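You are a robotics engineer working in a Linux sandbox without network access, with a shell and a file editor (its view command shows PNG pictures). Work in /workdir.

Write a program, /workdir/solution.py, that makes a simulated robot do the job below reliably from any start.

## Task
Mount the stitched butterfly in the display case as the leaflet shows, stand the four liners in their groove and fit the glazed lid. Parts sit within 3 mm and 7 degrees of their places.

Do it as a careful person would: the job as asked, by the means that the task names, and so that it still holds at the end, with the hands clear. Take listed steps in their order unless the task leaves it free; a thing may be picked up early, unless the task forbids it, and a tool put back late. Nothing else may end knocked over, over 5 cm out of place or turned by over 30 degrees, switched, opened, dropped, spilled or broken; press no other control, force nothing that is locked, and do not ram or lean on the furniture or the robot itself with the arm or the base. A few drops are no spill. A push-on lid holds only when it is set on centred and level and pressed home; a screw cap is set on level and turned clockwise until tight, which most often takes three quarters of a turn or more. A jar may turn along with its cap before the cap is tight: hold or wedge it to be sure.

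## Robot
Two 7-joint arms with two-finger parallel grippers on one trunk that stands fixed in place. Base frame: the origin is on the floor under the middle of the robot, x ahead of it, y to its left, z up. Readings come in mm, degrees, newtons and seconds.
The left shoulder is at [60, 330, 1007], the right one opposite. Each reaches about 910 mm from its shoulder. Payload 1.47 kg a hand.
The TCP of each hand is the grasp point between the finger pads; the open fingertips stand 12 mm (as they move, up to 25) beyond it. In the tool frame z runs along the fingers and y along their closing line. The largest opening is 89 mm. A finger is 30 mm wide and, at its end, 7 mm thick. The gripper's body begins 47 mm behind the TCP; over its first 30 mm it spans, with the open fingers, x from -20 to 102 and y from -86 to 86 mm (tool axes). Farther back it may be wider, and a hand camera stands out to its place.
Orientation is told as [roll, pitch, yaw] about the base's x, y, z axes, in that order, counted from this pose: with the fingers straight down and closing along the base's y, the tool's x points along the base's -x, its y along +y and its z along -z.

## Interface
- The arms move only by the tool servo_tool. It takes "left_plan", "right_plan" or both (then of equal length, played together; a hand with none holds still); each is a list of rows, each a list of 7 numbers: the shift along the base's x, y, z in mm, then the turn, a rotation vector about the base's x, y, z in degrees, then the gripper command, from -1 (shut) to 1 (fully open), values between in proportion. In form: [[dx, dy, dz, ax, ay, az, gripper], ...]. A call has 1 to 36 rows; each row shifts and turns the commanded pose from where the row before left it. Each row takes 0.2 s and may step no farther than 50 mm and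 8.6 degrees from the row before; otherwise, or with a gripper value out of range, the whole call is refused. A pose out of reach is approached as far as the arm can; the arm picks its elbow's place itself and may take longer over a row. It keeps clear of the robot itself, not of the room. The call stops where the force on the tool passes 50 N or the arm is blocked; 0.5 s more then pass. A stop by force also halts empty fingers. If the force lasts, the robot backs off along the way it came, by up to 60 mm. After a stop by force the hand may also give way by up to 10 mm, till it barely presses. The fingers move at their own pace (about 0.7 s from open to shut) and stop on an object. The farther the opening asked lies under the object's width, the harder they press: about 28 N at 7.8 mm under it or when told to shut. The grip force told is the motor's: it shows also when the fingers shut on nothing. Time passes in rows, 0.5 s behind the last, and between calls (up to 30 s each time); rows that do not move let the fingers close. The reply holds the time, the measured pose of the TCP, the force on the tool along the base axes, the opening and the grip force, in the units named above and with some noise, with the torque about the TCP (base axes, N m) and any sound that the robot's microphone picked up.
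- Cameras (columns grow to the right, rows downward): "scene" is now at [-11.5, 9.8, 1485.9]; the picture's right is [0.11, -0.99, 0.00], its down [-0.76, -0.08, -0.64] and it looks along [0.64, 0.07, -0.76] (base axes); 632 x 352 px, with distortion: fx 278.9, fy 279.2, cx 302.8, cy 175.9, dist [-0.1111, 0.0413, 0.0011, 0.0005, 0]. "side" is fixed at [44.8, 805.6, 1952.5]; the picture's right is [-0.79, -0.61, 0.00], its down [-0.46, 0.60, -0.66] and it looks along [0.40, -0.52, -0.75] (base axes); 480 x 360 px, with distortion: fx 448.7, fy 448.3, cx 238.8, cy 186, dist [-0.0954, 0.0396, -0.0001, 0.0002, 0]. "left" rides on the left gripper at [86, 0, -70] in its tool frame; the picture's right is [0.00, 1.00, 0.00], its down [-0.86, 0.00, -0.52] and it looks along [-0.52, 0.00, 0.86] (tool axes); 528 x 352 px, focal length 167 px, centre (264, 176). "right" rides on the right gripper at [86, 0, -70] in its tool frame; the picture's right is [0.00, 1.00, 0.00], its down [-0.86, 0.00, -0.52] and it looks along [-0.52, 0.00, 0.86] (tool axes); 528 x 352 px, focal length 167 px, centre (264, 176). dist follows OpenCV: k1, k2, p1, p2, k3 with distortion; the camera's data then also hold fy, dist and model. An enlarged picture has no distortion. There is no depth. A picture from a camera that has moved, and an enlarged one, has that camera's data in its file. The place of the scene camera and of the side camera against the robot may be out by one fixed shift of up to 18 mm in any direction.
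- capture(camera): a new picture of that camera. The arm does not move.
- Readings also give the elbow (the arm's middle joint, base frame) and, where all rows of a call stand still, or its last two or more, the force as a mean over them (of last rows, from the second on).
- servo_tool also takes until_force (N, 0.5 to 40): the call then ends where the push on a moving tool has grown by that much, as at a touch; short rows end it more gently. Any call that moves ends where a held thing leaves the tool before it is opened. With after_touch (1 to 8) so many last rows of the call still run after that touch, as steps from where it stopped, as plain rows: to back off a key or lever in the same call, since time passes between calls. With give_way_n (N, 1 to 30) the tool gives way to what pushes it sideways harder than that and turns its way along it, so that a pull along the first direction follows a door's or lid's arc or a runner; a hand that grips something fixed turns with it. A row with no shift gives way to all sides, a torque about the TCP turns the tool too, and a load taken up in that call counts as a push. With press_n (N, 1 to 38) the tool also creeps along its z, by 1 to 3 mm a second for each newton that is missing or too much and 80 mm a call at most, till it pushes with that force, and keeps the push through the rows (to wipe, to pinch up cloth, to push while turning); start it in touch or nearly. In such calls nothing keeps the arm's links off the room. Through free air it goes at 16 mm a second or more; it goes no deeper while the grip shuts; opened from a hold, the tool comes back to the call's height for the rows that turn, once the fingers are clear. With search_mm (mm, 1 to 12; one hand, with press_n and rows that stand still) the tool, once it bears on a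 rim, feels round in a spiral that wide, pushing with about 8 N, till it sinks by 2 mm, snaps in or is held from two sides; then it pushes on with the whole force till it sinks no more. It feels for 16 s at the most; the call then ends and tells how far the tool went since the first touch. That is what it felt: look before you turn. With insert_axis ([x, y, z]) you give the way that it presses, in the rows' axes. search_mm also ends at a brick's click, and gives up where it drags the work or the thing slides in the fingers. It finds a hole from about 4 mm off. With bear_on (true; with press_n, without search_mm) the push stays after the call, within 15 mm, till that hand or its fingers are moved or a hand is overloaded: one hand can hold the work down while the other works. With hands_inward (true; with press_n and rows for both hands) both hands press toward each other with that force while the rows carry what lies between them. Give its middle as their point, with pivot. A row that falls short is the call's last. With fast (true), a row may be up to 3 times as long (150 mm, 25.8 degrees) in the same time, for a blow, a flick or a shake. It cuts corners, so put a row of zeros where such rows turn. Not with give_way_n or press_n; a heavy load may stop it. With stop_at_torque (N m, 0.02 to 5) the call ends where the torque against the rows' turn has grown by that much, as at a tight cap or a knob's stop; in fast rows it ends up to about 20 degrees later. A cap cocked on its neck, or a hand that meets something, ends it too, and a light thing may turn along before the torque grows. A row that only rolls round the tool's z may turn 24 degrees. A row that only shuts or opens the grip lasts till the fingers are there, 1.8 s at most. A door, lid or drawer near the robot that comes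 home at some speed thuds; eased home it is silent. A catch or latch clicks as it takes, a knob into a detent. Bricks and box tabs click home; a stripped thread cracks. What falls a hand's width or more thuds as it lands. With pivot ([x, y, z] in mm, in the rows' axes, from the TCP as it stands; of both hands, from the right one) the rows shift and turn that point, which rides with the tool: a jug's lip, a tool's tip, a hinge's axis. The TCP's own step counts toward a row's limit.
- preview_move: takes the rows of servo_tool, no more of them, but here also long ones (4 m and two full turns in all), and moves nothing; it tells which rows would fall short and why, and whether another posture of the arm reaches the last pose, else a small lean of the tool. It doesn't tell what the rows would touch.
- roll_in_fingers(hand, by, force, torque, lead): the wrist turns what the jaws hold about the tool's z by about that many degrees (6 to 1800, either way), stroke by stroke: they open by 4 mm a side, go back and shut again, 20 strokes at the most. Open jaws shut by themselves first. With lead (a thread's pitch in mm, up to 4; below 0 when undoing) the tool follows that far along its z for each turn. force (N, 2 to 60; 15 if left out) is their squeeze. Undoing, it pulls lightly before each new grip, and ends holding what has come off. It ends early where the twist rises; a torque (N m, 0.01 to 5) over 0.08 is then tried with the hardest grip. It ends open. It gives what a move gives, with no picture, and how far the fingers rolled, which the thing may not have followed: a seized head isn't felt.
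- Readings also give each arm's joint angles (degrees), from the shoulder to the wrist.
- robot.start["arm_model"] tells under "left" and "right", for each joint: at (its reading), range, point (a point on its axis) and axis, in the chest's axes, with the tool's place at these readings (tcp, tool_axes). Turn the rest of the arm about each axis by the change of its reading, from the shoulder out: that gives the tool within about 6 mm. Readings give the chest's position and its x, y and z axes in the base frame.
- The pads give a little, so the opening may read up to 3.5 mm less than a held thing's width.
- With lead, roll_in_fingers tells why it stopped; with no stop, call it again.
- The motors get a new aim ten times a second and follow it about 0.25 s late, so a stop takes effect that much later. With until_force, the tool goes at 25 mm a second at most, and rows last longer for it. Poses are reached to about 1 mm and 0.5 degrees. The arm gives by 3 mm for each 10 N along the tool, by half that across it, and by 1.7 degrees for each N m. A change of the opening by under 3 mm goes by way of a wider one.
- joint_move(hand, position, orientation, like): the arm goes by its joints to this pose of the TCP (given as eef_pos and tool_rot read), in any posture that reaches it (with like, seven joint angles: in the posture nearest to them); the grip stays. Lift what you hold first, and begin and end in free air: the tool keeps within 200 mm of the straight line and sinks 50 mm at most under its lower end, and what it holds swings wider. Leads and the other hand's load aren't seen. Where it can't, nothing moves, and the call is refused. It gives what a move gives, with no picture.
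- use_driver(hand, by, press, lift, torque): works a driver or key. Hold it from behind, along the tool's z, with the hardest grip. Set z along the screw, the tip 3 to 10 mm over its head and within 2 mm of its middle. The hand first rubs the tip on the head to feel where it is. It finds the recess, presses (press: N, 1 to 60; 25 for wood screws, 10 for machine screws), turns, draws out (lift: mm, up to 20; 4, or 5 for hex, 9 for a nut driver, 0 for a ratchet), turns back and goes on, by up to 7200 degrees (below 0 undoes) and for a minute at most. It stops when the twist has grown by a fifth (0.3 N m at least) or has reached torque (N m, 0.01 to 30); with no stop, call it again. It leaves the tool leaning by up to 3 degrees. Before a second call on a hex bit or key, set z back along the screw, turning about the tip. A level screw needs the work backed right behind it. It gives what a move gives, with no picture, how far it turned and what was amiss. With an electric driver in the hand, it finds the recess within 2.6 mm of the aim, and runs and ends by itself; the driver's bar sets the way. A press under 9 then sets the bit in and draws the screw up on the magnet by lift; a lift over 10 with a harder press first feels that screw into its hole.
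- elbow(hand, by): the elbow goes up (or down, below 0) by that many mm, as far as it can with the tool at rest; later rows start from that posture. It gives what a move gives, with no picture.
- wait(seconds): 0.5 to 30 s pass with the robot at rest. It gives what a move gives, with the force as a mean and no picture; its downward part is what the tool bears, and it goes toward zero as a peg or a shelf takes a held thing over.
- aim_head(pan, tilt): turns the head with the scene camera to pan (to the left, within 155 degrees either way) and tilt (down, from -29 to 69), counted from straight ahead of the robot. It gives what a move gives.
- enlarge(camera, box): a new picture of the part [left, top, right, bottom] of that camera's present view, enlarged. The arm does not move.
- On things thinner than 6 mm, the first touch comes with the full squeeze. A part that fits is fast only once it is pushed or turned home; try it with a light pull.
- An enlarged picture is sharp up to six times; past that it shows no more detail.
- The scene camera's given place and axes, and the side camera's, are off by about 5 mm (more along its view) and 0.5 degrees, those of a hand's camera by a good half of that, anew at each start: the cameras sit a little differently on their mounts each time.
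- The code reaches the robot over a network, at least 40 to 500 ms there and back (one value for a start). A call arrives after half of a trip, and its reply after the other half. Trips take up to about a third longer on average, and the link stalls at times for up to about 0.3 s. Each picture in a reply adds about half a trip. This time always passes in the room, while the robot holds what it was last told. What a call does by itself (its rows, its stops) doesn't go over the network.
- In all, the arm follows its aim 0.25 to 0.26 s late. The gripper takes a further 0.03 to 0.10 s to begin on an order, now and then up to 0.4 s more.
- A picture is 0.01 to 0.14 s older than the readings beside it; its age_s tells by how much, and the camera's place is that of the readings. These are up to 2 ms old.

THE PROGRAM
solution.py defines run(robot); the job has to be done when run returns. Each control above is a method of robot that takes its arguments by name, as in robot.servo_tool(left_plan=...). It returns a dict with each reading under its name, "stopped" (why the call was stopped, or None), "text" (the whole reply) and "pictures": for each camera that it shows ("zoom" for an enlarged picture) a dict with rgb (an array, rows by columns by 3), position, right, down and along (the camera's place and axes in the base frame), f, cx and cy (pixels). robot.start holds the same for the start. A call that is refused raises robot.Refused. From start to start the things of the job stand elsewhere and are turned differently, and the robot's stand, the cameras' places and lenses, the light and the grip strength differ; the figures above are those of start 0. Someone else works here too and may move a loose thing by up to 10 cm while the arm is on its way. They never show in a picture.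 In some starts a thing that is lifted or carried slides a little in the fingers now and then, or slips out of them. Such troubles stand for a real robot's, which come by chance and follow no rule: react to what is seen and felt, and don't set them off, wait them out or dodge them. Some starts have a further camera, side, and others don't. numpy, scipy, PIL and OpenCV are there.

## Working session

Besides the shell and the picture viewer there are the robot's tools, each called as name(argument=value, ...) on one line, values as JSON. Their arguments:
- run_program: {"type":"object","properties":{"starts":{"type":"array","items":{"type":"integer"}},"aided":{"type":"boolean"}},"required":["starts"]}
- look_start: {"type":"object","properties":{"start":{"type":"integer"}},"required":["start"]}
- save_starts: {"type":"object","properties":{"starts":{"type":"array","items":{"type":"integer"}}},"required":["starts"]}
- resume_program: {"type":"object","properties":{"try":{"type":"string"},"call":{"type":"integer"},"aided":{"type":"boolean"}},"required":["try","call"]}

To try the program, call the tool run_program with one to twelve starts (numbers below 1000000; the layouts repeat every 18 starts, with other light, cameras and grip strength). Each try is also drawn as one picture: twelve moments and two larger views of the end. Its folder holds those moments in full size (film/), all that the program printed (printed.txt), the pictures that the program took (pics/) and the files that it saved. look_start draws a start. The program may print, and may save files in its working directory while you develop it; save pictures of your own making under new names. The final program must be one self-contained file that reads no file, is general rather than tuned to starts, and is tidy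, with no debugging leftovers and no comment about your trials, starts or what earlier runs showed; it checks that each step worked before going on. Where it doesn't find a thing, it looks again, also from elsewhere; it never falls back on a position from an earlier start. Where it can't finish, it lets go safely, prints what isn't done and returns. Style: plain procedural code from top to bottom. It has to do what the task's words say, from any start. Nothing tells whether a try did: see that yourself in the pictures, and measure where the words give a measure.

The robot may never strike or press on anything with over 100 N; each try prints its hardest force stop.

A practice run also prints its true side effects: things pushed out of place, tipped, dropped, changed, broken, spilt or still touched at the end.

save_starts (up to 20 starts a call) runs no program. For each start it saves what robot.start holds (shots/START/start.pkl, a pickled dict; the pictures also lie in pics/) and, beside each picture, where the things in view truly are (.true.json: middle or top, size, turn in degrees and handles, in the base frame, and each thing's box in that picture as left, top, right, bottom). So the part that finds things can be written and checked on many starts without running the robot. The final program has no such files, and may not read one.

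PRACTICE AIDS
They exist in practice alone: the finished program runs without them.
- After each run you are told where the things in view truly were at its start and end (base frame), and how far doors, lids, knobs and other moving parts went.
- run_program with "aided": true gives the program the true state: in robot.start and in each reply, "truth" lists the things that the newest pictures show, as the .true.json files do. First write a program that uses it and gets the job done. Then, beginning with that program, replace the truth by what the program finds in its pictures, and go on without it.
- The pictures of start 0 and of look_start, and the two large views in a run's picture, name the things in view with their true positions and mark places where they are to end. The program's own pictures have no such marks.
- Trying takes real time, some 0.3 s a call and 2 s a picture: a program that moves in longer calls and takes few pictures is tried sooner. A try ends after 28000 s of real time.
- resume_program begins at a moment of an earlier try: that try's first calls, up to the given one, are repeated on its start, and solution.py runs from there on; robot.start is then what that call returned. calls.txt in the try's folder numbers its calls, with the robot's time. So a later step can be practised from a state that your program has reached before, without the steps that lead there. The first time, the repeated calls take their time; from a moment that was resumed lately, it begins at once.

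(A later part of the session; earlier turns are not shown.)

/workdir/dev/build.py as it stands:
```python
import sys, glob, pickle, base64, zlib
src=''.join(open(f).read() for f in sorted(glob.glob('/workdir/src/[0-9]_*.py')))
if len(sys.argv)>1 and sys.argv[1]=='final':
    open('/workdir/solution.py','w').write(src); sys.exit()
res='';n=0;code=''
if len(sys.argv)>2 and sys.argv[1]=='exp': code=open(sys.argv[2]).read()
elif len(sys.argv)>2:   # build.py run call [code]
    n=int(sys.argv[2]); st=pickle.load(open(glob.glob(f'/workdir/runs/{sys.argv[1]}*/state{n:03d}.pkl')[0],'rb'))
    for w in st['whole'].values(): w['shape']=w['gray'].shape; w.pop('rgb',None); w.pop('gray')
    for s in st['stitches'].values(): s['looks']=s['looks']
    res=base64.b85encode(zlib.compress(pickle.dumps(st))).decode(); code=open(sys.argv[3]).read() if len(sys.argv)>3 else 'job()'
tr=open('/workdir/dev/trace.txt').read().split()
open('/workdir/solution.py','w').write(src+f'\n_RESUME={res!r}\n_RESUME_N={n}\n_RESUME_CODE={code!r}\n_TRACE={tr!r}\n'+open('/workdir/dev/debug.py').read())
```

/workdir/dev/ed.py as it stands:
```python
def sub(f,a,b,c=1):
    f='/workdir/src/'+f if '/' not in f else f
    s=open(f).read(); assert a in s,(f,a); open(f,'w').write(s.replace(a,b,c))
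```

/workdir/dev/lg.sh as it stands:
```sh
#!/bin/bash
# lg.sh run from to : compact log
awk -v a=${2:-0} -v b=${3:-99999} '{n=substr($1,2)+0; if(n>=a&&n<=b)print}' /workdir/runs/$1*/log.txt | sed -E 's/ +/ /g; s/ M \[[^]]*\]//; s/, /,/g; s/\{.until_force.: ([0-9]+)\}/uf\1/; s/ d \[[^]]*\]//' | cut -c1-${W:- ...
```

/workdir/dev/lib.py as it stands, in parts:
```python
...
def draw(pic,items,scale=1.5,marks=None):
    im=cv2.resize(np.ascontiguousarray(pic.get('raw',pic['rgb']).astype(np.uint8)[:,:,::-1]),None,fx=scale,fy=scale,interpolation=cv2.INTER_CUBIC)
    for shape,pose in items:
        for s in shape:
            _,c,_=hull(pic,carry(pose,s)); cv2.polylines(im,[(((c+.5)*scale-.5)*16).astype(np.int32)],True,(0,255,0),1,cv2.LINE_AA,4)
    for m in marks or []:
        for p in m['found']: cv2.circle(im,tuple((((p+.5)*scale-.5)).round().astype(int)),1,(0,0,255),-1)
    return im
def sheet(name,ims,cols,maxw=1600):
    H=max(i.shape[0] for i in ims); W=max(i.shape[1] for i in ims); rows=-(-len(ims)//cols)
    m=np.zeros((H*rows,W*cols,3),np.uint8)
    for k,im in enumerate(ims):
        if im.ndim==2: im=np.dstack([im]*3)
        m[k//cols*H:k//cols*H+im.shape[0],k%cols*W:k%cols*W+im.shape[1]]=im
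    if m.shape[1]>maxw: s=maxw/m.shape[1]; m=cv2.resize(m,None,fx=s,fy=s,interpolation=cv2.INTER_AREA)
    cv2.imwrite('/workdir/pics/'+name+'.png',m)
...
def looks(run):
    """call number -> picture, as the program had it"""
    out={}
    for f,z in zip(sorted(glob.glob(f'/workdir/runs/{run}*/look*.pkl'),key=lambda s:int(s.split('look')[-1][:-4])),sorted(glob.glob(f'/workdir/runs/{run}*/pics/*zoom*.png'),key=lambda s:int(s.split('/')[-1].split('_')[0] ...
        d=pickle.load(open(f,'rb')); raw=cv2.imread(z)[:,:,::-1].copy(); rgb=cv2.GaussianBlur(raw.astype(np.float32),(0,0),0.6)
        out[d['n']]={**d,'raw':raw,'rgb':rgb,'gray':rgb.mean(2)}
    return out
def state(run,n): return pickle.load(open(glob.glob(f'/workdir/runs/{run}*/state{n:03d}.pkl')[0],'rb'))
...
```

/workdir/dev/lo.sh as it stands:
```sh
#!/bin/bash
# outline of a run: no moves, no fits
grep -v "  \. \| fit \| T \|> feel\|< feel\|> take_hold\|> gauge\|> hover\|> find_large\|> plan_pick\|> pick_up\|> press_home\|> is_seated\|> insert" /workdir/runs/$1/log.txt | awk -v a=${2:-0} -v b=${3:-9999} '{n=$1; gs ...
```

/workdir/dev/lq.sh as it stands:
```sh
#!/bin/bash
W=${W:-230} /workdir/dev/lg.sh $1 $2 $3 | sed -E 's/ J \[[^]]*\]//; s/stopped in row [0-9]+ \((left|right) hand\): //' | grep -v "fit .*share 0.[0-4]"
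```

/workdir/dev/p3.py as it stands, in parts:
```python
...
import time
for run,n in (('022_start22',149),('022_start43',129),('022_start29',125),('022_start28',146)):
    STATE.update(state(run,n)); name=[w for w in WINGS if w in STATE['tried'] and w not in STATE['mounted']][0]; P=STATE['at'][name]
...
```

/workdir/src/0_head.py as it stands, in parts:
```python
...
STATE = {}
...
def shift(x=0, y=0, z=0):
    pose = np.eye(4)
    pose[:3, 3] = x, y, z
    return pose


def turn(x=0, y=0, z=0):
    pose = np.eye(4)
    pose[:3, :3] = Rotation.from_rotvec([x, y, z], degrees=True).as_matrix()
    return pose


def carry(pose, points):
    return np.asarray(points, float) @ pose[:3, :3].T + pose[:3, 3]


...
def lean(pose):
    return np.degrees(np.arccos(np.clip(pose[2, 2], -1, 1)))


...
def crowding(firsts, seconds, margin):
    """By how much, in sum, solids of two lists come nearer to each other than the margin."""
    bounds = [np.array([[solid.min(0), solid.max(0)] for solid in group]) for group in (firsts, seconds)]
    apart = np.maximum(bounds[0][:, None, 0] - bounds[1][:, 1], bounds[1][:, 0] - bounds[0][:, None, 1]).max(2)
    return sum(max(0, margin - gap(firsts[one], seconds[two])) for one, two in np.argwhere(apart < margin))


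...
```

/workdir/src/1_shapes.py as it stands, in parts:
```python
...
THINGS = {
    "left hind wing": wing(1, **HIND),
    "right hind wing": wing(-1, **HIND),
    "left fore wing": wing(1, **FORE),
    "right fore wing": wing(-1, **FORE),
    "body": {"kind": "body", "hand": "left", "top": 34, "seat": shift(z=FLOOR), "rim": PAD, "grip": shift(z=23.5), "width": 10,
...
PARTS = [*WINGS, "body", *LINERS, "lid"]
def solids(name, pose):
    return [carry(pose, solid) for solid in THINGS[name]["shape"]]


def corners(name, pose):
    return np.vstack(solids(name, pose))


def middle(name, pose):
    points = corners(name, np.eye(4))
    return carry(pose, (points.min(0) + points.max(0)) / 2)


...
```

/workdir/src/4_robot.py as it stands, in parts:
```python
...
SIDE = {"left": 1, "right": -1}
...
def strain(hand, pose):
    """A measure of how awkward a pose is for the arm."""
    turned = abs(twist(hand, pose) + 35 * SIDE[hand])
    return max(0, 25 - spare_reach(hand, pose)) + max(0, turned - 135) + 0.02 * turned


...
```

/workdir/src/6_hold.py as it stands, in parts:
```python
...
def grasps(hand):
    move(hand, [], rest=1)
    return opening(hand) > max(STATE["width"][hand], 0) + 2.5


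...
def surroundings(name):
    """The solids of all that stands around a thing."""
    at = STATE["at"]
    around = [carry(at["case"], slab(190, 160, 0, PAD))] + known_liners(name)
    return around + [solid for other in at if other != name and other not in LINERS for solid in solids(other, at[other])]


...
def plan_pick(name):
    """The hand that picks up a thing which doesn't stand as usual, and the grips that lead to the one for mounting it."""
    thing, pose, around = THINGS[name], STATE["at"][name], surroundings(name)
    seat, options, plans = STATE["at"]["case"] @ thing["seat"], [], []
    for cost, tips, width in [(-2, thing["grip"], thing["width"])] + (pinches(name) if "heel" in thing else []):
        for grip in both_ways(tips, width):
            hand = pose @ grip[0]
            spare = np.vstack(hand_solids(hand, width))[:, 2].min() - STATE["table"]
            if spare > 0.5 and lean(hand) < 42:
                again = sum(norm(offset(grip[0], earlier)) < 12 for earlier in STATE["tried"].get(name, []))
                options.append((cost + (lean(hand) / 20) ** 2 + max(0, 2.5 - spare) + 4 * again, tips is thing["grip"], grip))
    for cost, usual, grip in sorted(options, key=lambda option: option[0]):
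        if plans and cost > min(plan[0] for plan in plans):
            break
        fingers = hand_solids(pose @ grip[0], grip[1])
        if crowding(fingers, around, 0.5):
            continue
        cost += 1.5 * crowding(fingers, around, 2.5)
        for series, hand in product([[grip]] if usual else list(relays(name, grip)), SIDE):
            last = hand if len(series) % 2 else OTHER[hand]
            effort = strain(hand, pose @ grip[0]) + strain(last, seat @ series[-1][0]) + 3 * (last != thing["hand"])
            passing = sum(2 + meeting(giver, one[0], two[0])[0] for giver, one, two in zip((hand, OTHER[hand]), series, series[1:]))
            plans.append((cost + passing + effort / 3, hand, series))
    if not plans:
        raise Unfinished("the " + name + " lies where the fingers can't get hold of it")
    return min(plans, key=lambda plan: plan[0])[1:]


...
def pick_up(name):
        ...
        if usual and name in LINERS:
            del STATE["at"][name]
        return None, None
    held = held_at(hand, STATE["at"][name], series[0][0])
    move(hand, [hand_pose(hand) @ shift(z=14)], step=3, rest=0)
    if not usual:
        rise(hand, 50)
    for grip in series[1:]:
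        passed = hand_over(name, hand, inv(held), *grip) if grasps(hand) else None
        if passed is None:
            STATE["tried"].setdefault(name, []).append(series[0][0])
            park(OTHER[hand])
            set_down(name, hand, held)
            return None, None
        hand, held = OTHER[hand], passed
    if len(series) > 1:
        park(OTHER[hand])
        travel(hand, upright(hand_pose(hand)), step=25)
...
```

```bash
cd /workdir/dev; python3 - <<'EOF'
from ed import sub
sub('6_hold.py','''        cost += 1.5 * crowding(fingers, around, 2.5)
''','''        cost += 1.5 * crowding(fingers, around, 2.5)
        plans += [(cost + 30 + strain(hand, pose @ grip[0]) / 3, hand, [grip, None]) for hand in SIDE]
''')
sub('6_hold.py','''if grasps(hand) else None
''','''if grip and grasps(hand) else None
''')
sub('6_hold.py','''    """The hand that picks up a thing which doesn't stand as usual, and the grips that lead to the one for mounting it."""''','''    """The hand that picks up a thing which doesn't stand as usual, and the grips that lead to the one for mounting it.
    They end in None where the thing first has to be laid somewhere else."""''')
EOF
cat > p5.py <<'EOF'
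from lib import *
import time
seed=int(sys.argv[1]); rng=np.random.default_rng(seed); names=sys.argv[2].split(',')
def stable(name):
    V=corners(name,np.eye(4)); vols=[ConvexHull(s).volume for s in THINGS[name]['shape']]; c=np.average([s.mean(0) for s in THINGS[name]['shape']],0,vols)
    H=ConvexHull(V); out=[]
    for eq,f in zip(H.equations,H.simplices):
        n=eq[:3]; p=c-n*(n@c+eq[3])
        if (H.equations[:,:3]@p+H.equations[:,3]).max()<1e-3 and not any(n@m>0.995 for m in out): out.append(n)
    return out
t0=time.time()
while time.time()-t0<float(sys.argv[3]):
    STATE.update(state('022_start22',149)); at=STATE['at']; name=PARTS[int(rng.choice([int(k) for k in names]))]; k=PARTS.index(name)
    STATE['mounted']=PARTS[:k]; STATE['tried']={}
    for p in PARTS[:k]: at[p]=at['case']@THINGS[p]['seat']
    for p in PARTS[k:5]: at[p]=STATE['home'][p]
    at[name]=np.eye(4)
    N=stable(name); n=N[rng.integers(len(N))]; R=np.eye(4); R[:3,:3]=Rotation.align_vectors([0,0,-1],n)[0].as_matrix()
    where=rng.choice(['gap','case','board']); around=surroundings(name)
    for _ in range(400):
        P=turn(z=rng.uniform(0,360))@R; 
        x,y,z={'gap':(rng.uniform(-160,-95),rng.uniform(-70,50),0),'case':(rng.uniform(-75,75),rng.uniform(-60,60),14),'board':(rng.uniform(-330,-170),rng.uniform(-90,50),14)}[where]
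        c=carry(at['case'],[x,y,z+0.1]); m=middle(name,P); P=shift(c[0]-m[0],c[1]-m[1],c[2]-corners(name,P)[:,2].min())@P
        if crowding(solids(name,P),around,0.01)==0: break
    else: continue
    at[name]=P; t=time.time()
    try:
        h,se=plan_pick(name); r='relay%d'%(len(se)-1) if se[-1] else 'move'; x=f"w{se[0][1]:.0f} lean{lean(P@se[0][0]):.0f}"
    except Unfinished: r='none'; x=''
    print(name.split()[-2] if name!='body' else name,where,'tilt%.0f'%lean(P),r,x,'%.0fs'%(time.time()-t),flush=True)
EOF
export OMP_NUM_THREADS=1; (python3 p5.py 1 0,1,2,3 400 > /tmp/p5a.txt &  python3 p5.py 2 0,1,2,3,4,4 400 > /tmp/p5b.txt; wait); cat /tmp/p5a.txt /tmp/p5b.txt | sort | awk '{printf "%s | ", $0; if(NR%3==0)print ""}'
```

```text
body board tilt0 relay0 w10 lean0 2s | body board tilt0 relay0 w10 lean0 2s | body board tilt48 relay2 w10 lean18 42s | 
body board tilt48 relay2 w10 lean18 44s | body board tilt89 relay1 w20 lean2 18s | body board tilt89 relay1 w20 lean2 18s | 
body case tilt0 relay0 w10 lean0 2s | body case tilt89 move w20 lean31 4s | body gap tilt89 move w34 lean0 3s | 
body gap tilt89 move w34 lean0 4s | body gap tilt89 relay1 w46 lean0 7s | body gap tilt89 relay1 w55 lean0 5s | 
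fore board tilt43 relay2 w39 lean21 8s | fore board tilt43 relay2 w66 lean22 18s | fore board tilt56 relay2 w66 lean11 61s | 
fore case tilt37 relay2 w37 lean13 30s | fore case tilt61 relay1 w7 lean34 24s | fore case tilt90 relay1 w7 lean0 28s | 
fore case tilt90 relay1 w7 lean1 20s | fore case tilt90 relay1 w7 lean1 27s | fore case tilt90 relay1 w7 lean1 37s | 
fore case tilt90 relay1 w8 lean0 19s | fore gap tilt180 relay1 w12 lean0 15s | fore gap tilt43 move w36 lean0 3s | 
fore gap tilt90 relay1 w7 lean14 21s | fore gap tilt90 relay1 w7 lean3 34s | fore gap tilt90 relay1 w7 lean4 24s | 
hind board tilt180 relay1 w5 lean0 15s | hind board tilt180 relay1 w5 lean0 22s | hind board tilt44 relay2 w48 lean0 22s | 
hind board tilt44 relay2 w48 lean0 23s | hind board tilt49 relay2 w49 lean5 33s | hind board tilt57 relay1 w7 lean34 11s | 
hind board tilt90 relay1 w7 lean5 17s | hind case tilt27 relay0 w35 lean27 42s | hind case tilt27 relay2 w36 lean8 25s | 
hind case tilt53 relay2 w59 lean0 22s | hind case tilt57 relay2 w49 lean21 24s | hind case tilt90 relay1 w7 lean9 12s | 
hind gap tilt44 move w32 lean0 4s | hind gap tilt44 relay2 w10 lean0 2s | hind gap tilt49 relay2 w59 lean18 17s | 
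```

```bash
cd /workdir/dev; python3 - <<'EOF'
from ed import sub
sub('6_hold.py','''        if plans and cost > min(plan[0] for plan in plans):
            break
''','''        if plans and cost + 4 * (not usual) > min(plan[0] for plan in plans):
            continue
''')
EOF
python3 build.py exp e7.py
```

```text
(no output)
```

run_program(starts=[22,28,29,43], aided=true)

```text
start 22: the program ran to its end; ended at 1230 s after 648 calls; force stops 0; side effects: none; picture: runs/023_start22/film.png
truly, at the start (base frame, mm): display case middle [672.0, -53.0, 756.0], turned -88.0 degrees; hind wing middle [491.0, 133.0, 755.0], turned -95.0 degrees; fore wing middle [656.0, 137.0, 753.0], turned 168.0 degrees; hind wing middle [503.0, 265.0, 755.0], turned -95.0 degrees; fore wing middle [593.0, 242.0, 759.0], turned -95.0 degrees; butterfly body middle [500.0, 199.0, 763.0], turned -95.0 degrees; long liner middle [562.0, -35.0, 763.0], turned -90.0 degrees; long liner middle [526.0, -35.0, 763.0], turned -90.0 degrees; short liner middle [490.0, -35.0, 763.0], turned -90.0 degrees; short liner middle [454.0, -35.0, 763.0], turned -90.0 degrees; glazed lid middle [562.0, -374.0, 754.0], turned -97.0 degrees; wing board middle [543.0, 195.0, 747.0], turned -95.0 degrees; liner block middle [508.0, -35.0, 747.0], turned -90.0 degrees; butterfly leaflet middle [880.0, -35.0, 873.0], turned -90.0 degrees; linen square middle [843.0, -473.0, 753.0]; wool pressing mat middle [840.0, -470.0, 746.0], turned -90.0 degrees
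truly, at the end (base frame, mm): display case middle [573.0, -64.0, 756.0], turned -87.0 degrees; hind wing middle [551.0, -40.0, 755.0], turned -85.0 degrees; fore wing middle [594.0, -25.0, 759.0], turned -87.0 degrees; hind wing middle [554.0, -89.0, 755.0], turned -88.0 degrees; fore wing middle [598.0, -99.0, 759.0], turned -86.0 degrees; butterfly body middle [569.0, -64.0, 763.0], turned -86.0 degrees; long liner middle [639.0, -59.0, 763.0], turned 93.0 degrees; long liner middle [506.0, -67.0, 763.0], turned -86.0 degrees; short liner middle [567.0, 18.0, 763.0], turned 3.0 degrees; short liner middle [577.0, -145.0, 763.0], turned 3.0 degrees; glazed lid middle [573.0, -62.0, 786.0], turned -87.0 degrees; wing board middle [543.0, 195.0, 747.0], turned -95.0 degrees; lint roller middle [710.0, 460.0, 766.0], turned -85.0 degrees; embroidery hoop middle [754.0, 238.0, 744.0], turned -20.0 degrees; sponge middle [800.0, 410.0, 756.0]
UNFINISHED the case isn't to be seen
calls 648 real 2037 sim 1229.3 mounted 10

start 28: the program ran to its end; ended at 806 s after 412 calls; force stops 0; side effects: none; picture: runs/023_start28/film.png
truly, at the start (base frame, mm): display case middle [672.0, 67.0, 756.0], turned -91.0 degrees; hind wing middle [483.0, 244.0, 755.0], turned -96.0 degrees; fore wing middle [576.0, 250.0, 759.0], turned -96.0 degrees; hind wing middle [496.0, 376.0, 755.0], turned -96.0 degrees; fore wing middle [586.0, 352.0, 759.0], turned -96.0 degrees; butterfly body middle [667.0, 278.0, 757.0], turned -174.0 degrees; long liner middle [562.0, 65.0, 763.0], turned -90.0 degrees; long liner middle [526.0, 65.0, 763.0], turned -90.0 degrees; short liner middle [490.0, 65.0, 763.0], turned -90.0 degrees; short liner middle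 [454.0, 65.0, 763.0], turned -90.0 degrees; glazed lid middle [547.0, -166.0, 754.0], turned 99.0 degrees; liner block middle [508.0, 65.0, 747.0], turned -90.0 degrees; wing board middle [536.0, 306.0, 747.0], turned -96.0 degrees
truly, at the end (base frame, mm): display case middle [556.0, 55.0, 756.0], turned -92.0 degrees; hind wing middle [537.0, 81.0, 755.0], turned -92.0 degrees; fore wing middle [581.0, 91.0, 759.0], turned -91.0 degrees; hind wing middle [535.0, 31.0, 755.0], turned -92.0 degrees; fore wing middle [578.0, 18.0, 759.0], turned -92.0 degrees; butterfly body middle [570.0, 129.0, 767.0], turned -92.0 degrees; long liner middle [561.0, -159.0, 763.0], turned -89.0 degrees; long liner middle [524.0, -159.0, 763.0], turned -90.0 degrees; short liner middle [489.0, -161.0, 763.0], turned -90.0 degrees; short liner middle [452.0, -159.0, 763.0], turned -90.0 degrees; glazed lid middle [501.0, -392.0, 754.0], turned 98.0 degrees; liner block middle [507.0, -160.0, 747.0], turned -90.0 degrees; wing board middle [536.0, 305.0, 747.0], turned -95.0 degrees; butterfly leaflet middle [880.0, 65.0, 873.0], turned -90.0 degrees; embroidery hoop middle [754.0, 338.0, 744.0], turned -20.0 degrees
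UNFINISHED the body isn't to be seen
calls 412 real 1333 sim 805.8 mounted 4

start 29: the program ran to its end; ended at 737 s after 428 calls; force stops 0; side effects: none; picture: runs/023_start29/film.png
truly, at the start (base frame, mm): display case middle [778.0, -49.0, 756.0], turned -90.0 degrees; hind wing middle [599.0, 139.0, 755.0], turned -90.0 degrees; fore wing middle [755.0, 143.0, 753.0], turned -119.0 degrees; hind wing middle [599.0, 271.0, 755.0], turned -90.0 degrees; fore wing middle [691.0, 256.0, 759.0], turned -90.0 degrees; butterfly body middle [602.0, 205.0, 763.0], turned -90.0 degrees; long liner middle [662.0, -35.0, 763.0], turned -90.0 degrees; long liner middle [626.0, -35.0, 763.0], turned -90.0 degrees; short liner middle [590.0, -35.0, 763.0], turned -90.0 degrees; short liner middle [554.0, -35.0, 763.0], turned -90.0 degrees; glazed lid middle [639.0, -360.0, 754.0], turned -97.0 degrees; liner block middle [608.0, -35.0, 747.0], turned -90.0 degrees
truly, at the end (base frame, mm): display case middle [616.0, -63.0, 756.0], turned -89.0 degrees; hind wing middle [596.0, -38.0, 755.0], turned -89.0 degrees; fore wing middle [639.0, -26.0, 759.0], turned -90.0 degrees; hind wing middle [597.0, -87.0, 755.0], turned -89.0 degrees; fore wing middle [640.0, -99.0, 759.0], turned -89.0 degrees; butterfly body middle [613.0, -63.0, 763.0], turned -89.0 degrees; long liner middle [683.0, -61.0, 763.0], turned -89.0 degrees; long liner middle [549.0, -63.0, 763.0], turned -89.0 degrees; short liner middle [589.0, -275.0, 763.0], turned -89.0 degrees; short liner middle [554.0, -274.0, 763.0], turned -89.0 degrees; glazed lid middle [634.0, -502.0, 754.0], turned -97.0 degrees; liner block middle [608.0, -274.0, 747.0], turned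 -89.0 degrees; wing board middle [645.0, 205.0, 747.0], turned -90.0 degrees; butterfly leaflet middle [980.0, -35.0, 873.0], turned -90.0 degrees
truly, parts that move: top drawer unit drawer slides from 0 (shut) to 455 (open) mm: 0 at the start, 0 to 0 on the way, 0 at the end
UNFINISHED the left liner lies where the fingers can't get hold of it
calls 428 real 1307 sim 737.1 mounted 7

start 43: the program ran to its end; ended at 399 s after 168 calls; force stops 0; side effects: none; picture: runs/023_start43/film.png
truly, at the start (base frame, mm): display case middle [631.0, 4.0, 756.0], turned -94.0 degrees; hind wing middle [441.0, 174.0, 755.0], turned -81.0 degrees; fore wing middle [619.0, 234.0, 753.0], turned -148.0 degrees; hind wing middle [421.0, 304.0, 755.0], turned -81.0 degrees; fore wing middle [515.0, 304.0, 759.0], turned -81.0 degrees; butterfly body middle [435.0, 240.0, 763.0], turned -81.0 degrees; long liner middle [512.0, 15.0, 763.0], turned -90.0 degrees; long liner middle [476.0, 15.0, 763.0], turned -90.0 degrees; short liner middle [440.0, 15.0, 763.0], turned -90.0 degrees; short liner middle [404.0, 15.0, 763.0], turned -90.0 degrees; glazed lid middle [507.0, -248.0, 754.0], turned 104.0 degrees; wing board middle [477.0, 246.0, 747.0], turned -81.0 degrees; liner block middle [458.0, 15.0, 747.0], turned -90.0 degrees; embroidery hoop middle [704.0, 288.0, 744.0], turned -20.0 degrees; lint roller middle [660.0, 510.0, 766.0], turned -85.0 degrees; sponge middle [750.0, 460.0, 756.0]
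truly, at the end (base frame, mm): display case middle [585.0, -3.0, 756.0], turned -93.0 degrees; hind wing middle [443.0, 174.0, 769.0], turned -23.0 degrees; fore wing middle [619.0, 234.0, 753.0], turned -148.0 degrees; hind wing middle [422.0, 304.0, 755.0], turned -81.0 degrees; fore wing middle [515.0, 303.0, 759.0], turned -81.0 degrees; butterfly body middle [435.0, 239.0, 763.0], turned -81.0 degrees; long liner middle [511.0, -222.0, 763.0], turned -89.0 degrees; long liner middle [475.0, -223.0, 763.0], turned -90.0 degrees; short liner middle [439.0, -224.0, 763.0], turned -90.0 degrees; short liner middle [403.0, -223.0, 763.0], turned -90.0 degrees; glazed lid middle [466.0, -459.0, 754.0], turned 104.0 degrees; liner block middle [457.0, -223.0, 747.0], turned -90.0 degrees; butterfly leaflet middle [830.0, 15.0, 873.0], turned -90.0 degrees; wool pressing mat middle [790.0, -420.0, 746.0], turned -90.0 degrees; linen square middle [793.0, -423.0, 753.0]
UNFINISHED the left hind wing isn't to be seen
calls 168 real 577 sim 398.0 mounted 0
```

```bash
cd /workdir/dev; cat > ls.sh <<'EOF'
#!/bin/bash
# short outline from the first DROP on
n=${2:-$(grep DROP /workdir/runs/$1/log.txt | head -1 | sed -E 's/^\[([0-9]+)\].*/\1/')}
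W=${W:-150} /workdir/dev/lo.sh $1 $n $3 | grep -v "< \(hover\|gauge\|find_large\|press_home\)\|> \(insert_liner\|find_part\|hand_over\)"
EOF
chmod +x ls.sh; for s in 22 43 28; do echo == $s; ./ls.sh 023_start$s | head -90; done
```

```text
== 22
[117] DROP left hind wing 0.52
[117] < insert False 
[118] > set_down left hind wing left (1.7,-5.3,-36.1|8.5,0.0)
[125] > recognise_wing left hind wing (518.0,46.3,740.0|-135.0,0.0)
[135] < recognise_wing [left hind wing,(519.5,50.5,740.5|-73.4,22.8)] 
[135] < plan_pick [right,[[(-3.3,5.1,22.2|73.4,22.8),57.04],None]] 
[141] < take_hold True 
[143] > set_down left hind wing right (4.7,-2.4,-22.8|-73.4,22.8)
[149] < pick_up [None,None] 
[153] > recognise_wing left hind wing (486.9,128.3,740.0|-180.0,0.0)
[162] < recognise_wing [left hind wing,(494.6,129.0,754.3|-98.7,22.4)] 
[162] < plan_pick [left,[[(-0.9,5.2,35.8|-8.5,0.0),35]]] 
[167] < take_hold True 
[169] < pick_up [left,(1.7,-4.9,-36.1|8.5,0.0)] 
[171] < insert False 
[172] > set_down left hind wing left (1.7,-4.9,-36.1|8.5,0.0)
[180] > recognise_wing left hind wing (424.0,109.8,740.0|-90.0,0.0)
[188] < recognise_wing [left hind wing,(419.3,106.9,758.7|98.5,179.9)] 
[188] < plan_pick [right,[[(1.4,-0.0,-20.0|0.0,180.0),5.00],[(-0.9,5.2,35.8|-8.5,0.0),35]]] 
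[196] < take_hold True 
[210] < hand_over (1.7,-5.1,-36.4|8.5,0.0) 
[212] < pick_up [left,(1.7,-5.1,-36.4|8.5,0.0)] 
[218] < insert True 
[223] < is_seated True [ 0.28 -0.01 0.66 -0.03 0.03 -0.16]
[223] > mount right hind wing
[229] < take_hold True 
[230] < pick_up [left,(-1.7,-4.1,-36.4|-8.5,0.0)] 
[238] < insert True 
[243] < is_seated True [ 0.39 0.34 0.79 -0.2 0.16 0.1 ]
[243] > mount left fore wing
[250] < take_hold True 
[251] < pick_up [left,(1.9,2.2,-43.8|-48.0,0.0)] 
[267] < insert True 
[272] < is_seated True [-0.02 -0.13 1.02 -0.31 0.06 -0.96]
[272] > mount right fore wing
[279] < take_hold True 
[280] < pick_up [left,(-1.9,2.6,-44.7|48.0,0.0)] 
[283] DROP right fore wing 0.78
[283] < insert False 
[284] > set_down right fore wing left (-1.9,2.6,-44.7|48.0,0.0)
[291] > recognise_wing right fore wing (621.1,14.6,740.0|-55.0,0.0)
[300] < recognise_wing [right fore wing,(597.2,-2.3,777.8|-85.0,91.0)] 
[300] < plan_pick [right,[[(-19.9,-36.4,22.5|-90.0,90.0),7.00],[(-0.2,-2.7,44.7|-48.0,0.0),37.50]]] 
[308] < take_hold True 
[326] < hand_over (-1.9,2.0,-45.6|48.0,0.0) 
[328] < pick_up [left,(-1.9,2.0,-45.6|48.0,0.0)] 
[335] < insert True 
[340] < is_seated True [ 1.17 0.16 1.45 0.1 0.19 -0.01]
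[340] > mount body
[345] < take_hold True 
[346] < pick_up [left,(0.0,1.1,-48.4|0.0,0.0)] 
[349] DROP body 0.71
[349] < insert False 
[350] > set_down body left (0.0,1.1,-48.4|0.0,0.0)
[357] > identify_body (536.0,-5.1,740.0|-180.0,0.0) pic
[361] < identify_body [body,(535.3,19.0,775.6|-90.7,119.5)] 
[361] < plan_pick [left,[[(-24.3,0.0,1.9|-90.0,90.0),19.80],[(0.0,0.0,48.3|0.0,0.0),10]]] 
[366] < take_hold True 
[381] < hand_over (0.0,0.3,-49.0|0.0,0.0) 
[383] < pick_up [right,(0.0,0.3,-49.0|0.0,0.0)] 
[394] < insert True 
[402] < is_seated True [-0.07 -0.68 0.01 -0. 0.39 0.4 ]
[402] > mount far liner
[409] < take_hold True 
[410] < pick_up [right,(0.0,-0.5,-52.1|-90.0,0.0)] 
[413] DROP far liner 0.27
[413] < insert False 
[414] > set_down far liner right (0.0,-0.5,-52.1|-90.0,0.0)
[419] > find_loose_liner far liner
[425] < find_loose_liner (584.8,-221.5,759.0|-85.6,12.5) 
[425] < plan_pick [right,[[(0.0,0.0,52.7|90.0,0.0),6]]] 
[430] < take_hold True 
[432] < pick_up [right,(0.0,0.3,-52.1|-90.0,0.0)] 
[434] < insert False 
[435] > set_down far liner right (0.0,0.3,-52.1|-90.0,0.0)
[440] > find_loose_liner far liner
[446] < find_loose_liner (585.7,-224.6,758.0|95.2,12.4) 
[446] < plan_pick [right,[[(0.0,0.0,52.7|90.0,0.0),6]]] 
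[452] < take_hold True 
[454] < pick_up [right,(0.0,0.1,-52.9|-90.0,0.0)] 
[465] < insert_liner True 
[465] < insert True 
[473] < is_seated True [0.05 1.67 0. 0. 0. 0.44]
[473] > mount near liner
[481] < take_hold True 
[482] < pick_up [right,(0.0,-0.3,-53.1|-90.0,0.0)] 
[494] < insert_liner True 
[494] < insert True 
[502] < is_seated True [-0.09 -0.13 0. 0. 0. 0.22]
[502] > mount left liner
== 43
[2] > make_room
[5] > measure_table
[10] > calibrate right lid
[22] > slide lid [right] [[(-50.0,-75.5,43.8|90.0,0.0),9],[(-50.0,-75.5,43.8|-90.0,0.0),9],[(0.0,-75.5,43.8|90.0,0.0),9]] [(467.0,-461.2,739.8|-76.1,0
[28] < take_hold True 
[33] > slide block [right] [[(0.0,-18.0,54.7|90.0,0.0),6],[(0.0,-18.0,54.7|-90.0,0.0),6]] [(457.5,14.8,739.8|-89.8,0.0),(457.5,-224.6,739.8|-89.8,0.0)
[39] < take_hold True 
[44] > slide case [right] [[(-50.0,-75.0,46.8|90.0,0.0),10],[(-50.0,-75.0,46.8|-90.0,0.0),10],[(0.0,-75.0,46.8|90.0,0.0),10]] [(620.7,-4.5,739.8|-93.5
[50] < take_hold True 
[54] > calibrate left case
[67] > calibrate_head
[74] > identify_wing [left hind wing,right hind wing] (445.6,170.7,739.8|-180.0,0.0)
[78] < identify_wing [left hind wing,(442.4,174.1,746.7|-81.0,0.4)] 
[80] > identify_wing [right hind wing] (429.6,306.7,739.8|-135.0,0.0)
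[84] < identify_wing [right hind wing,(422.4,304.5,746.2|-80.8,0.2)] 
[86] > identify_wing [left fore wing,right fore wing] (619.6,236.7,739.8|-10.0,0.0)
[90] < identify_wing [left fore wing,(619.3,235.9,740.8|-147.4,0.1)] 
[92] > identify_wing [right fore wing] (513.6,302.7,739.8|-25.0,0.0)
[96] < identify_wing [right fore wing,(513.7,302.6,746.7|-81.8,0.1)] 
[98] > identify_body (435.6,238.7,739.8|-180.0,0.0) pic
[102] < identify_body [body,(437.1,239.9,746.7|-81.0,0.0)] 
[102] > mount left hind wing
[109] < take_hold True 
[110] < pick_up [left,(1.7,-4.9,-35.8|8.5,0.0)] 
[112] < insert False 
[113] > set_down left hind wing left (1.7,-4.9,-35.8|8.5,0.0)
[120] > recognise_wing left hind wing (557.9,17.2,739.8|-45.0,0.0)
[131] < recognise_wing [left hind wing,(560.4,30.8,759.2|-101.2,52.2)] 
[131] < plan_pick [left,[[(-36.7,7.7,15.5|-15.0,90.0),7.00],None]] 
[136] < take_hold True 
[138] > set_down left hind wing left (-15.5,1.2,-37.0|15.0,90.0)
[144] < pick_up [None,None] 
[152] > recognise_wing left hind wing (433.5,297.3,739.8|-65.0,0.0)
[168] UNFINISHED the left hind wing isn't to be seen
== 28
[138] DROP right hind wing 0.62
[138] < insert False 
[139] > set_down right hind wing left (-1.7,-4.5,-35.0|-8.5,0.0)
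[146] > recognise_wing right hind wing (517.5,188.6,740.0|-180.0,0.0)
[155] < recognise_wing [right hind wing,(512.4,185.8,765.4|-123.8,153.8)] 
[155] < plan_pick [right,[[(-2.0,2.1,-2.1|123.8,153.8),58.73],[(0.9,5.2,35.8|8.5,0.0),35]]] 
[162] < take_hold True 
[177] < hand_over (-1.7,-4.9,-34.8|-8.5,0.0) 
[179] < pick_up [left,(-1.7,-4.9,-34.8|-8.5,0.0)] 
[190] < insert True 
[195] < is_seated True [-0.01 -0.43 0.28 -0.08 0.18 0.07]
[195] > mount left fore wing
[201] < take_hold True 
[202] < pick_up [left,(1.9,1.5,-44.9|-48.0,0.0)] 
[214] < insert True 
[219] < is_seated True [0.01 0.03 0.85 0.05 0.03 0.55]
[219] > mount right fore wing
[225] < take_hold True 
[226] < pick_up [left,(-1.9,1.4,-45.8|48.0,0.0)] 
[229] DROP right fore wing 0.41
[229] < insert False 
[230] > set_down right fore wing left (-1.9,1.4,-45.8|48.0,0.0)
[237] > recognise_wing right fore wing (594.8,241.4,740.0|-45.0,0.0)
[246] < recognise_wing [right fore wing,(575.1,236.5,760.3|-109.9,61.2)] 
[246] < plan_pick [left,[[(6.0,-10.8,20.0|30.0,60.0),66.29],[(0.0,-0.0,-9.8|0.0,180.0),12],[(-0.2,-2.7,44.7|-48.0,0.0),37.50]]] 
[251] < take_hold True 
[266] < hand_over (0.0,0.1,-10.3|0.0,180.0) 
[279] < hand_over (-1.9,1.2,-44.3|48.0,0.0) 
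[281] < pick_up [left,(-1.9,1.2,-44.3|48.0,0.0)] 
[291] < insert True 
[296] < is_seated True [-0.15 -0.09 1.44 -0. -0.05 -0.42]
[296] > mount body
[301] < take_hold True 
[302] < pick_up [left,(0.0,-1.2,-48.3|0.0,0.0)] 
[305] DROP body 0.72
[305] < insert False 
[306] > set_down body left (0.0,-1.2,-48.3|0.0,0.0)
[313] > identify_body (564.4,135.4,740.0|-160.0,0.0) pic
[317] < identify_body [body,(580.8,120.1,758.8|-79.3,52.2)] 
[317] < plan_pick [right,[[(14.9,42.7,28.0|30.0,90.0),9.80],[(0.0,0.0,48.3|0.0,0.0),10]]] 
[322] < take_hold False 
[322] < pick_up [None,None] 
[324] > identify_body (562.9,133.3,740.0|-180.0,0.0) pic
[329] > identify_body (598.9,-22.7,740.0|-10.0,0.0) pic
[334] > identify_body (484.9,5.3,740.0|-115.0,0.0) pic
[340] > identify_body (798.6,201.1,740.0|-100.0,0.0) pic
[344] > identify_body (568.6,131.1,740.0|-180.0,0.0) pic
[348] > identify_body (624.6,73.1,740.0|-95.0,0.0) pic
[354] > identify_body (398.3,284.2,740.0|-5.0,0.0) pic
[358] > identify_body (492.3,118.2,740.0|-85.0,0.0) pic
[364] > identify_body (395.0,195.7,740.0|-45.0,0.0) pic
[368] > identify_body (487.0,-8.3,740.0|-95.0,0.0) pic
[374] > identify_body (800.2,202.9,740.0|-100.0,0.0) pic
[378] > identify_body (532.2,430.9,740.0|-170.0,0.0) pic
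[384] > identify_body (489.3,92.3,740.0|-95.0,0.0) pic
[388] > identify_body (507.3,136.3,740.0|-180.0,0.0) pic
[394] > identify_body (387.9,379.3,740.0|-180.0,0.0) pic
[398] > identify_body (389.9,337.3,740.0|-35.0,0.0) pic
[404] > identify_body (497.2,-187.6,740.0|-90.0,0.0) pic
[408] > identify_body (489.2,64.4,740.0|-85.0,0.0) pic
[412] UNFINISHED the body isn't to be seen
```

```bash
cd /workdir/dev; ./ls.sh 023_start29 | grep -v "> mount\|take_hold True\|< insert True\|< pick_up \[[lr]" | tail -32; echo; W=200 ./lq.sh 023_start22 166 172; W=200 ./lq.sh 023_start22 430 440;  W=200 ./lq.sh 023_start43 109 113; ./ls.sh 023_start22 502 | grep -v "take_hold True\|< insert True\|< pick_up \[[lr]"
```

```text
[189] < is_seated True [-0.2 0.27 1.21 -0.01 0.03 -1.09]
[199] DROP right fore wing 0.11
[199] < insert False 
[200] > set_down right fore wing left (-1.9,1.9,-43.4|48.0,0.0)
[207] > recognise_wing right fore wing (698.8,234.0,739.9|-50.0,0.0)
[215] < recognise_wing [right fore wing,(681.8,231.3,758.1|-105.3,52.8)] 
[215] < plan_pick [left,[[(-15.4,-40.0,22.5|105.0,90.0),7.00],[(-0.2,-2.7,44.7|132.0,0.0),37.50]]] 
[235] < hand_over (1.9,-3.0,-44.1|-132.0,0.0) 
[248] < is_seated True [-0.68 -1. 2.01 -0.02 -0.12 -0.51]
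[259] DROP body 0.58
[259] < insert False 
[260] > set_down body left (0.0,-0.8,-48.4|0.0,0.0)
[267] > identify_body (599.2,73.1,739.9|-180.0,0.0) pic
[271] < identify_body [body,(601.8,52.3,746.0|-88.5,92.5)] 
[271] < plan_pick [right,[[(21.8,-0.2,3.8|88.5,92.5),20.24],[(0.0,0.0,48.3|0.0,0.0),10]]] 
[292] < hand_over (0.0,-0.4,-48.4|0.0,0.0) 
[318] < is_seated True [ 0.17 -0.43 -0. 0. 0.18 -0.08]
[341] < insert_liner True 
[349] < is_seated True [-0.02 0.44 0. 0. 0. 0.05]
[360] DROP near liner 0.76
[360] < insert False 
[361] > set_down near liner right (0.0,-0.7,-52.5|-90.0,0.0)
[366] > find_loose_liner near liner
[372] < find_loose_liner (621.0,-250.9,753.5|-90.0,0.3) 
[372] < plan_pick [right,[[(0.0,0.0,52.7|90.0,0.0),6]]] 
[391] < insert_liner True 
[399] < is_seated True [ 0.09 -1.86 0. 0. 0. -0.61]
[409] < insert False 
[410] > set_down left liner right (0.0,-0.0,-52.5|90.0,0.0)
[415] > find_loose_liner left liner
[428] < find_loose_liner (608.9,-175.5,739.7|1.0,26.1) 
[428] UNFINISHED the left liner lies where the fingers can't get hold of it

[166] . l 8 [ 9.1 -4.2 -23.1] g44 uf5 (486.7,133.9,789.5|-107.3,22.3) F [0.8,0.2,-0.7] w 43.7 0.0
[167] . l 3 [0. 0. 0.] g26 (486.6,134.0,789.5|-107.3,22.3) F [-0.1,-0.1,-0.3] w 35.1 22.4
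[167] < take_hold True 
[168] . l 5 [-4.9 2. 13. ] g26 (482.5,137.2,801.7|-107.3,22.3) F [0.1,0.1,0.2] w 35.1 21.7
[169] . l 4 [ 0. 0. 50.] g26 (483.5,136.8,853.0|-107.3,22.3) F [-0.2,-0.1,-0.1] w 25.4 0.0 the held thing left the tool; the commanded pose is no
[169] < pick_up [left,(1.7,-4.9,-36.1|8.5,0.0)] 
[169] > insert left hind wing left (1.7,-4.9,-36.1|8.5,0.0)
[169] > hover left hind wing left (1.7,-4.9,-36.1|8.5,0.0) (-24.8,-18.8,14.0|0.0,0.0)
[170] . l 13 [ 70.6 -172.3 -54.9] g26 (483.2,135.9,852.7|-107.3,22.3) F [0.1,-0.4,-0.5] w 25.4 0.0 the held thing left the tool; the commanded po
[171] . l 1 [0. 0. 0.] g26 (483.1,136.5,852.8|-107.2,22.3) F [-0.1,0.0,0.1] w 25.4 0.1
[171] < hover None 
[171] < insert False 
[172] . l 2 [ 0. 0. 20.] g26 (483.0,136.4,872.4|-107.2,22.3) F [0.4,1.7,0.7] w 25.4 0.0
[172] > set_down left hind wing left (1.7,-4.9,-36.1|8.5,0.0)
[430] . r 3 [0. 0. 0.] g0 (584.3,-233.1,809.8|4.4,12.8) F [0.2,0.6,0.5] w 6.0 27.4
[430] < take_hold True 
[431] . r 5 [ 0.1 -3.1 13.7] g0 (585.0,-236.0,823.5|4.4,12.8) F [0.6,-0.2,0.5] w 0.3 22.4
[432] . r 4 [ 0. 0. 50.] g0 (584.9,-236.6,824.6|4.4,12.8) F [0.4,-0.1,1.0] w 0.3 23.2 the held thing left the tool; the commanded pose is now
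[432] < pick_up [right,(0.0,0.3,-52.1|-90.0,0.0)] 
[432] > insert far liner right (0.0,0.3,-52.1|-90.0,0.0)
[432] > gauge far liner right (0.0,0.3,-52.1|-90.0,0.0) (0.0,75.0,32.0|0.0,0.0)
[432] > hover far liner right (0.0,0.3,-52.1|-90.0,0.0) (0.0,75.0,32.0|0.0,0.0)
[433] . r 13 [ 60.3 177.1 7.5] g0 (646.2,-59.8,830.9|3.3,0.0) F [0.0,0.4,-0.2] w 0.3 22.7
[434] . r 1 [0. 0. 0.] g0 (646.2,-59.9,831.1|3.3,0.0) F [-0.4,0.5,0.6] w 0.3 22.6
[434] < hover None 
[434] < gauge None 
[434] < insert False 
[435] . r 2 [ 0. 0. 20.] g0 (646.4,-59.9,851.2|3.3,0.0) F [0.2,-0.3,-0.1] w 0.3 22.2
[435] > set_down far liner right (0.0,0.3,-52.1|-90.0,0.0)
[436] . r 1 [0. 0. 0.] g0 (646.4,-59.8,850.8|3.3,0.0) F [-0.2,0.3,0.8] w 0.3 22.8
[437] . r 3 [0. 0. 0.] g8 (646.4,-59.9,850.8|3.3,0.0) F [0.4,0.1,0.1] w 8.2 0.1
[438] . r 6 [ 0. 0. 45.] g8 (644.5,-59.4,896.0|3.3,0.0) F [0.1,-0.9,-0.5] w 8.2 0.0
[438] > find_large case right [567.52 -60.97 740. ]
[439] . r 15 [-153.8 -4.6 21.5] g89 (492.3,-64.1,915.6|-90.0,18.2) F [-0.4,0.2,-0.2] w 89.0 0.0
[440] T long liner[584,-227,776]y-86t12
[440] fit case [440] (570.5,-63.2,740.0|-86.9,0.0) share 0.93
[440] fit case [440] (570.5,-63.2,740.0|-86.9,0.0) share 0.93
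[440] fit case [440] (580.2,-63.1,740.0|-86.7,0.0) share 0.50
[440] < find_large (570.5,-63.2,740.0|-86.9,0.0) 
[440] > find_loose_liner far liner
[109] . l 3 [0. 0. 0.] g26 (447.1,175.9,782.4|-89.5,0.4) F [-0.4,0.2,0.2] w 34.9 28.1
[109] < take_hold True 
[110] . l 5 [-0.1 0.1 14. ] g26 (447.0,174.9,796.5|-89.5,0.4) F [-0.9,0.7,0.4] w 34.9 27.3
[110] < pick_up [left,(1.7,-4.9,-35.8|8.5,0.0)] 
[110] > insert left hind wing left (1.7,-4.9,-35.8|8.5,0.0)
[110] > hover left hind wing left (1.7,-4.9,-35.8|8.5,0.0) (-24.8,-18.8,14.0|0.0,0.0)
[111] . l 15 [ 125.5 -151.5 1.1] g26 (572.5,22.9,798.6|-101.7,0.3) F [0.2,-0.9,0.3] w 25.8 0.0 the held thing left the tool; the commanded pose 
[112] . l 1 [0. 0. 0.] g26 (572.5,22.8,798.6|-101.7,0.3) F [1.2,0.2,0.7] w 25.8 0.1
[112] < hover None 
[112] < insert False 
[113] . l 2 [ 0. 0. 20.] g26 (572.2,21.9,818.3|-101.8,0.2) F [-0.3,-0.9,0.4] w 25.8 0.2
[113] > set_down left hind wing left (1.7,-4.9,-35.8|8.5,0.0)
[502] < is_seated True [-0.09 -0.13 0. 0. 0. 0.22]
[502] > mount left liner
[524] < insert_liner True 
[532] < is_seated True [-0.04 -0.52 0. 0. 0. 0.75]
[532] > mount right liner
[551] < insert_liner True 
[559] < is_seated True [-0.2 -0.12 0. 0. 0. -0.15]
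[559] > mount lid
[570] DROP lid 0.5
[570] < insert False 
[571] > set_down lid right (75.5,0.2,-42.4|-90.0,0.0)
[580] > find_loose_lid
[586] < find_loose_lid (548.1,-260.3,751.6|-86.4,5.7) 
[586] < plan_pick [right,[[(0.0,-75.5,41.8|90.0,0.0),9]]] 
[622] < is_seated False [-1.13 1.63 -2.11 0.21 0.27 0.63]
[622] > find_loose_lid
[628] < find_loose_lid (572.9,-62.5,771.7|-85.8,0.2) 
[628] > put_back
[648] UNFINISHED the case isn't to be seen
```

```bash
cd /workdir/dev; cat > /tmp/a.py <<'EOF'
from lib import *
ims=[]
for run,ks in (('023_start28',(313,315,317,324,326,328)),('023_start43',(146,148)),('023_start29',(424,))):
    L=looks(run)
    for k in ks: ims.append(draw(L[min(L,key=lambda j:abs(j-k))],[],1))
sheet('a',ims,3)
EOF
python3 - < /tmp/a.py; W=200 ./lq.sh 023_start28 313 329 | grep -v "fit body.*share 0.[0-5]"
```

```text
[313] > identify_body (564.4,135.4,740.0|-160.0,0.0) pic
[314] . l 6 [ -14.2 66.7 -133.4] g89 (492.7,163.1,833.2|-111.0,14.0) F [0.8,0.7,0.4] w 88.8 0.1
[316] . l 4 [ 65.1 -24.9 13.6] g89 (556.9,138.9,847.5|-111.2,4.1) F [0.7,0.2,0.4] w 88.8 0.0
[317] < identify_body [body,(580.8,120.1,758.8|-79.3,52.2)] 
[317] > pick_up body
[317] > plan_pick body
[317] < plan_pick [right,[[(14.9,42.7,28.0|30.0,90.0),9.80],[(0.0,0.0,48.3|0.0,0.0),10]]] 
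[317] > take_hold body right (14.9,42.7,28.0|30.0,90.0) 9.80 False
[318] . l 3 [ 0. 0. 62.5] g89 (556.6,138.5,909.7|-111.1,4.2) F [0.1,-0.4,0.5] w 88.8 0.1
[319] . joint_move [-21.5,-31.2,1.1,136.9,0.6,74.4,-20.8] (359.9,439.7,1020.0|-90.1,0.1) t 573.8
[320] . r 16 [ 261.5 553. -172. ] g19 (616.6,105.6,849.6|-47.7,37.4) F [0.4,0.3,-0.4] w 19.4 0.2 right hand out of reach,approached as far as the arm can: row 15 (row 15: the
[321] . r 3 [ 0. 0. 60.4] g19 (614.7,104.4,889.7|-47.8,37.4) F [-0.6,0.1,-0.2] w 19.4 0.0 right hand out of reach,approached as far as the arm can: row 3 (row 3: the arm is s
[322] . joint_move [-21.3,-31.4,0.9,137.1,0.3,74.2,-20.7] (359.5,-440.5,1020.1|-89.9,0.2) t 582.5
[322] < take_hold False 
[322] < pick_up [None,None] 
[322] > find_part [body]
[323] . l 9 [ 184. -276.9 -52.6] g89 (541.0,161.1,969.5|-89.8,17.9) F [0.0,0.4,0.0] w 88.8 0.0
[324] > identify_body (562.9,133.3,740.0|-180.0,0.0) pic
[325] . l 6 [ -51.4 -0.9 -135.7] g89 (490.3,161.9,831.0|-111.5,14.3) F [-0.1,-0.2,0.5] w 88.8 0.0
[327] . l 4 [ 65.1 -27.6 15.8] g89 (556.9,134.7,846.9|-111.5,3.9) F [-0.7,0.4,-0.6] w 88.8 0.0
[328] . elbow [-7.3,20.6,30.5,115.6,-15.1,43.3,10.4] (556.7,135.1,846.9|-111.5,4.0) t 591.2
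[329] > identify_body (598.9,-22.7,740.0|-10.0,0.0) pic
```

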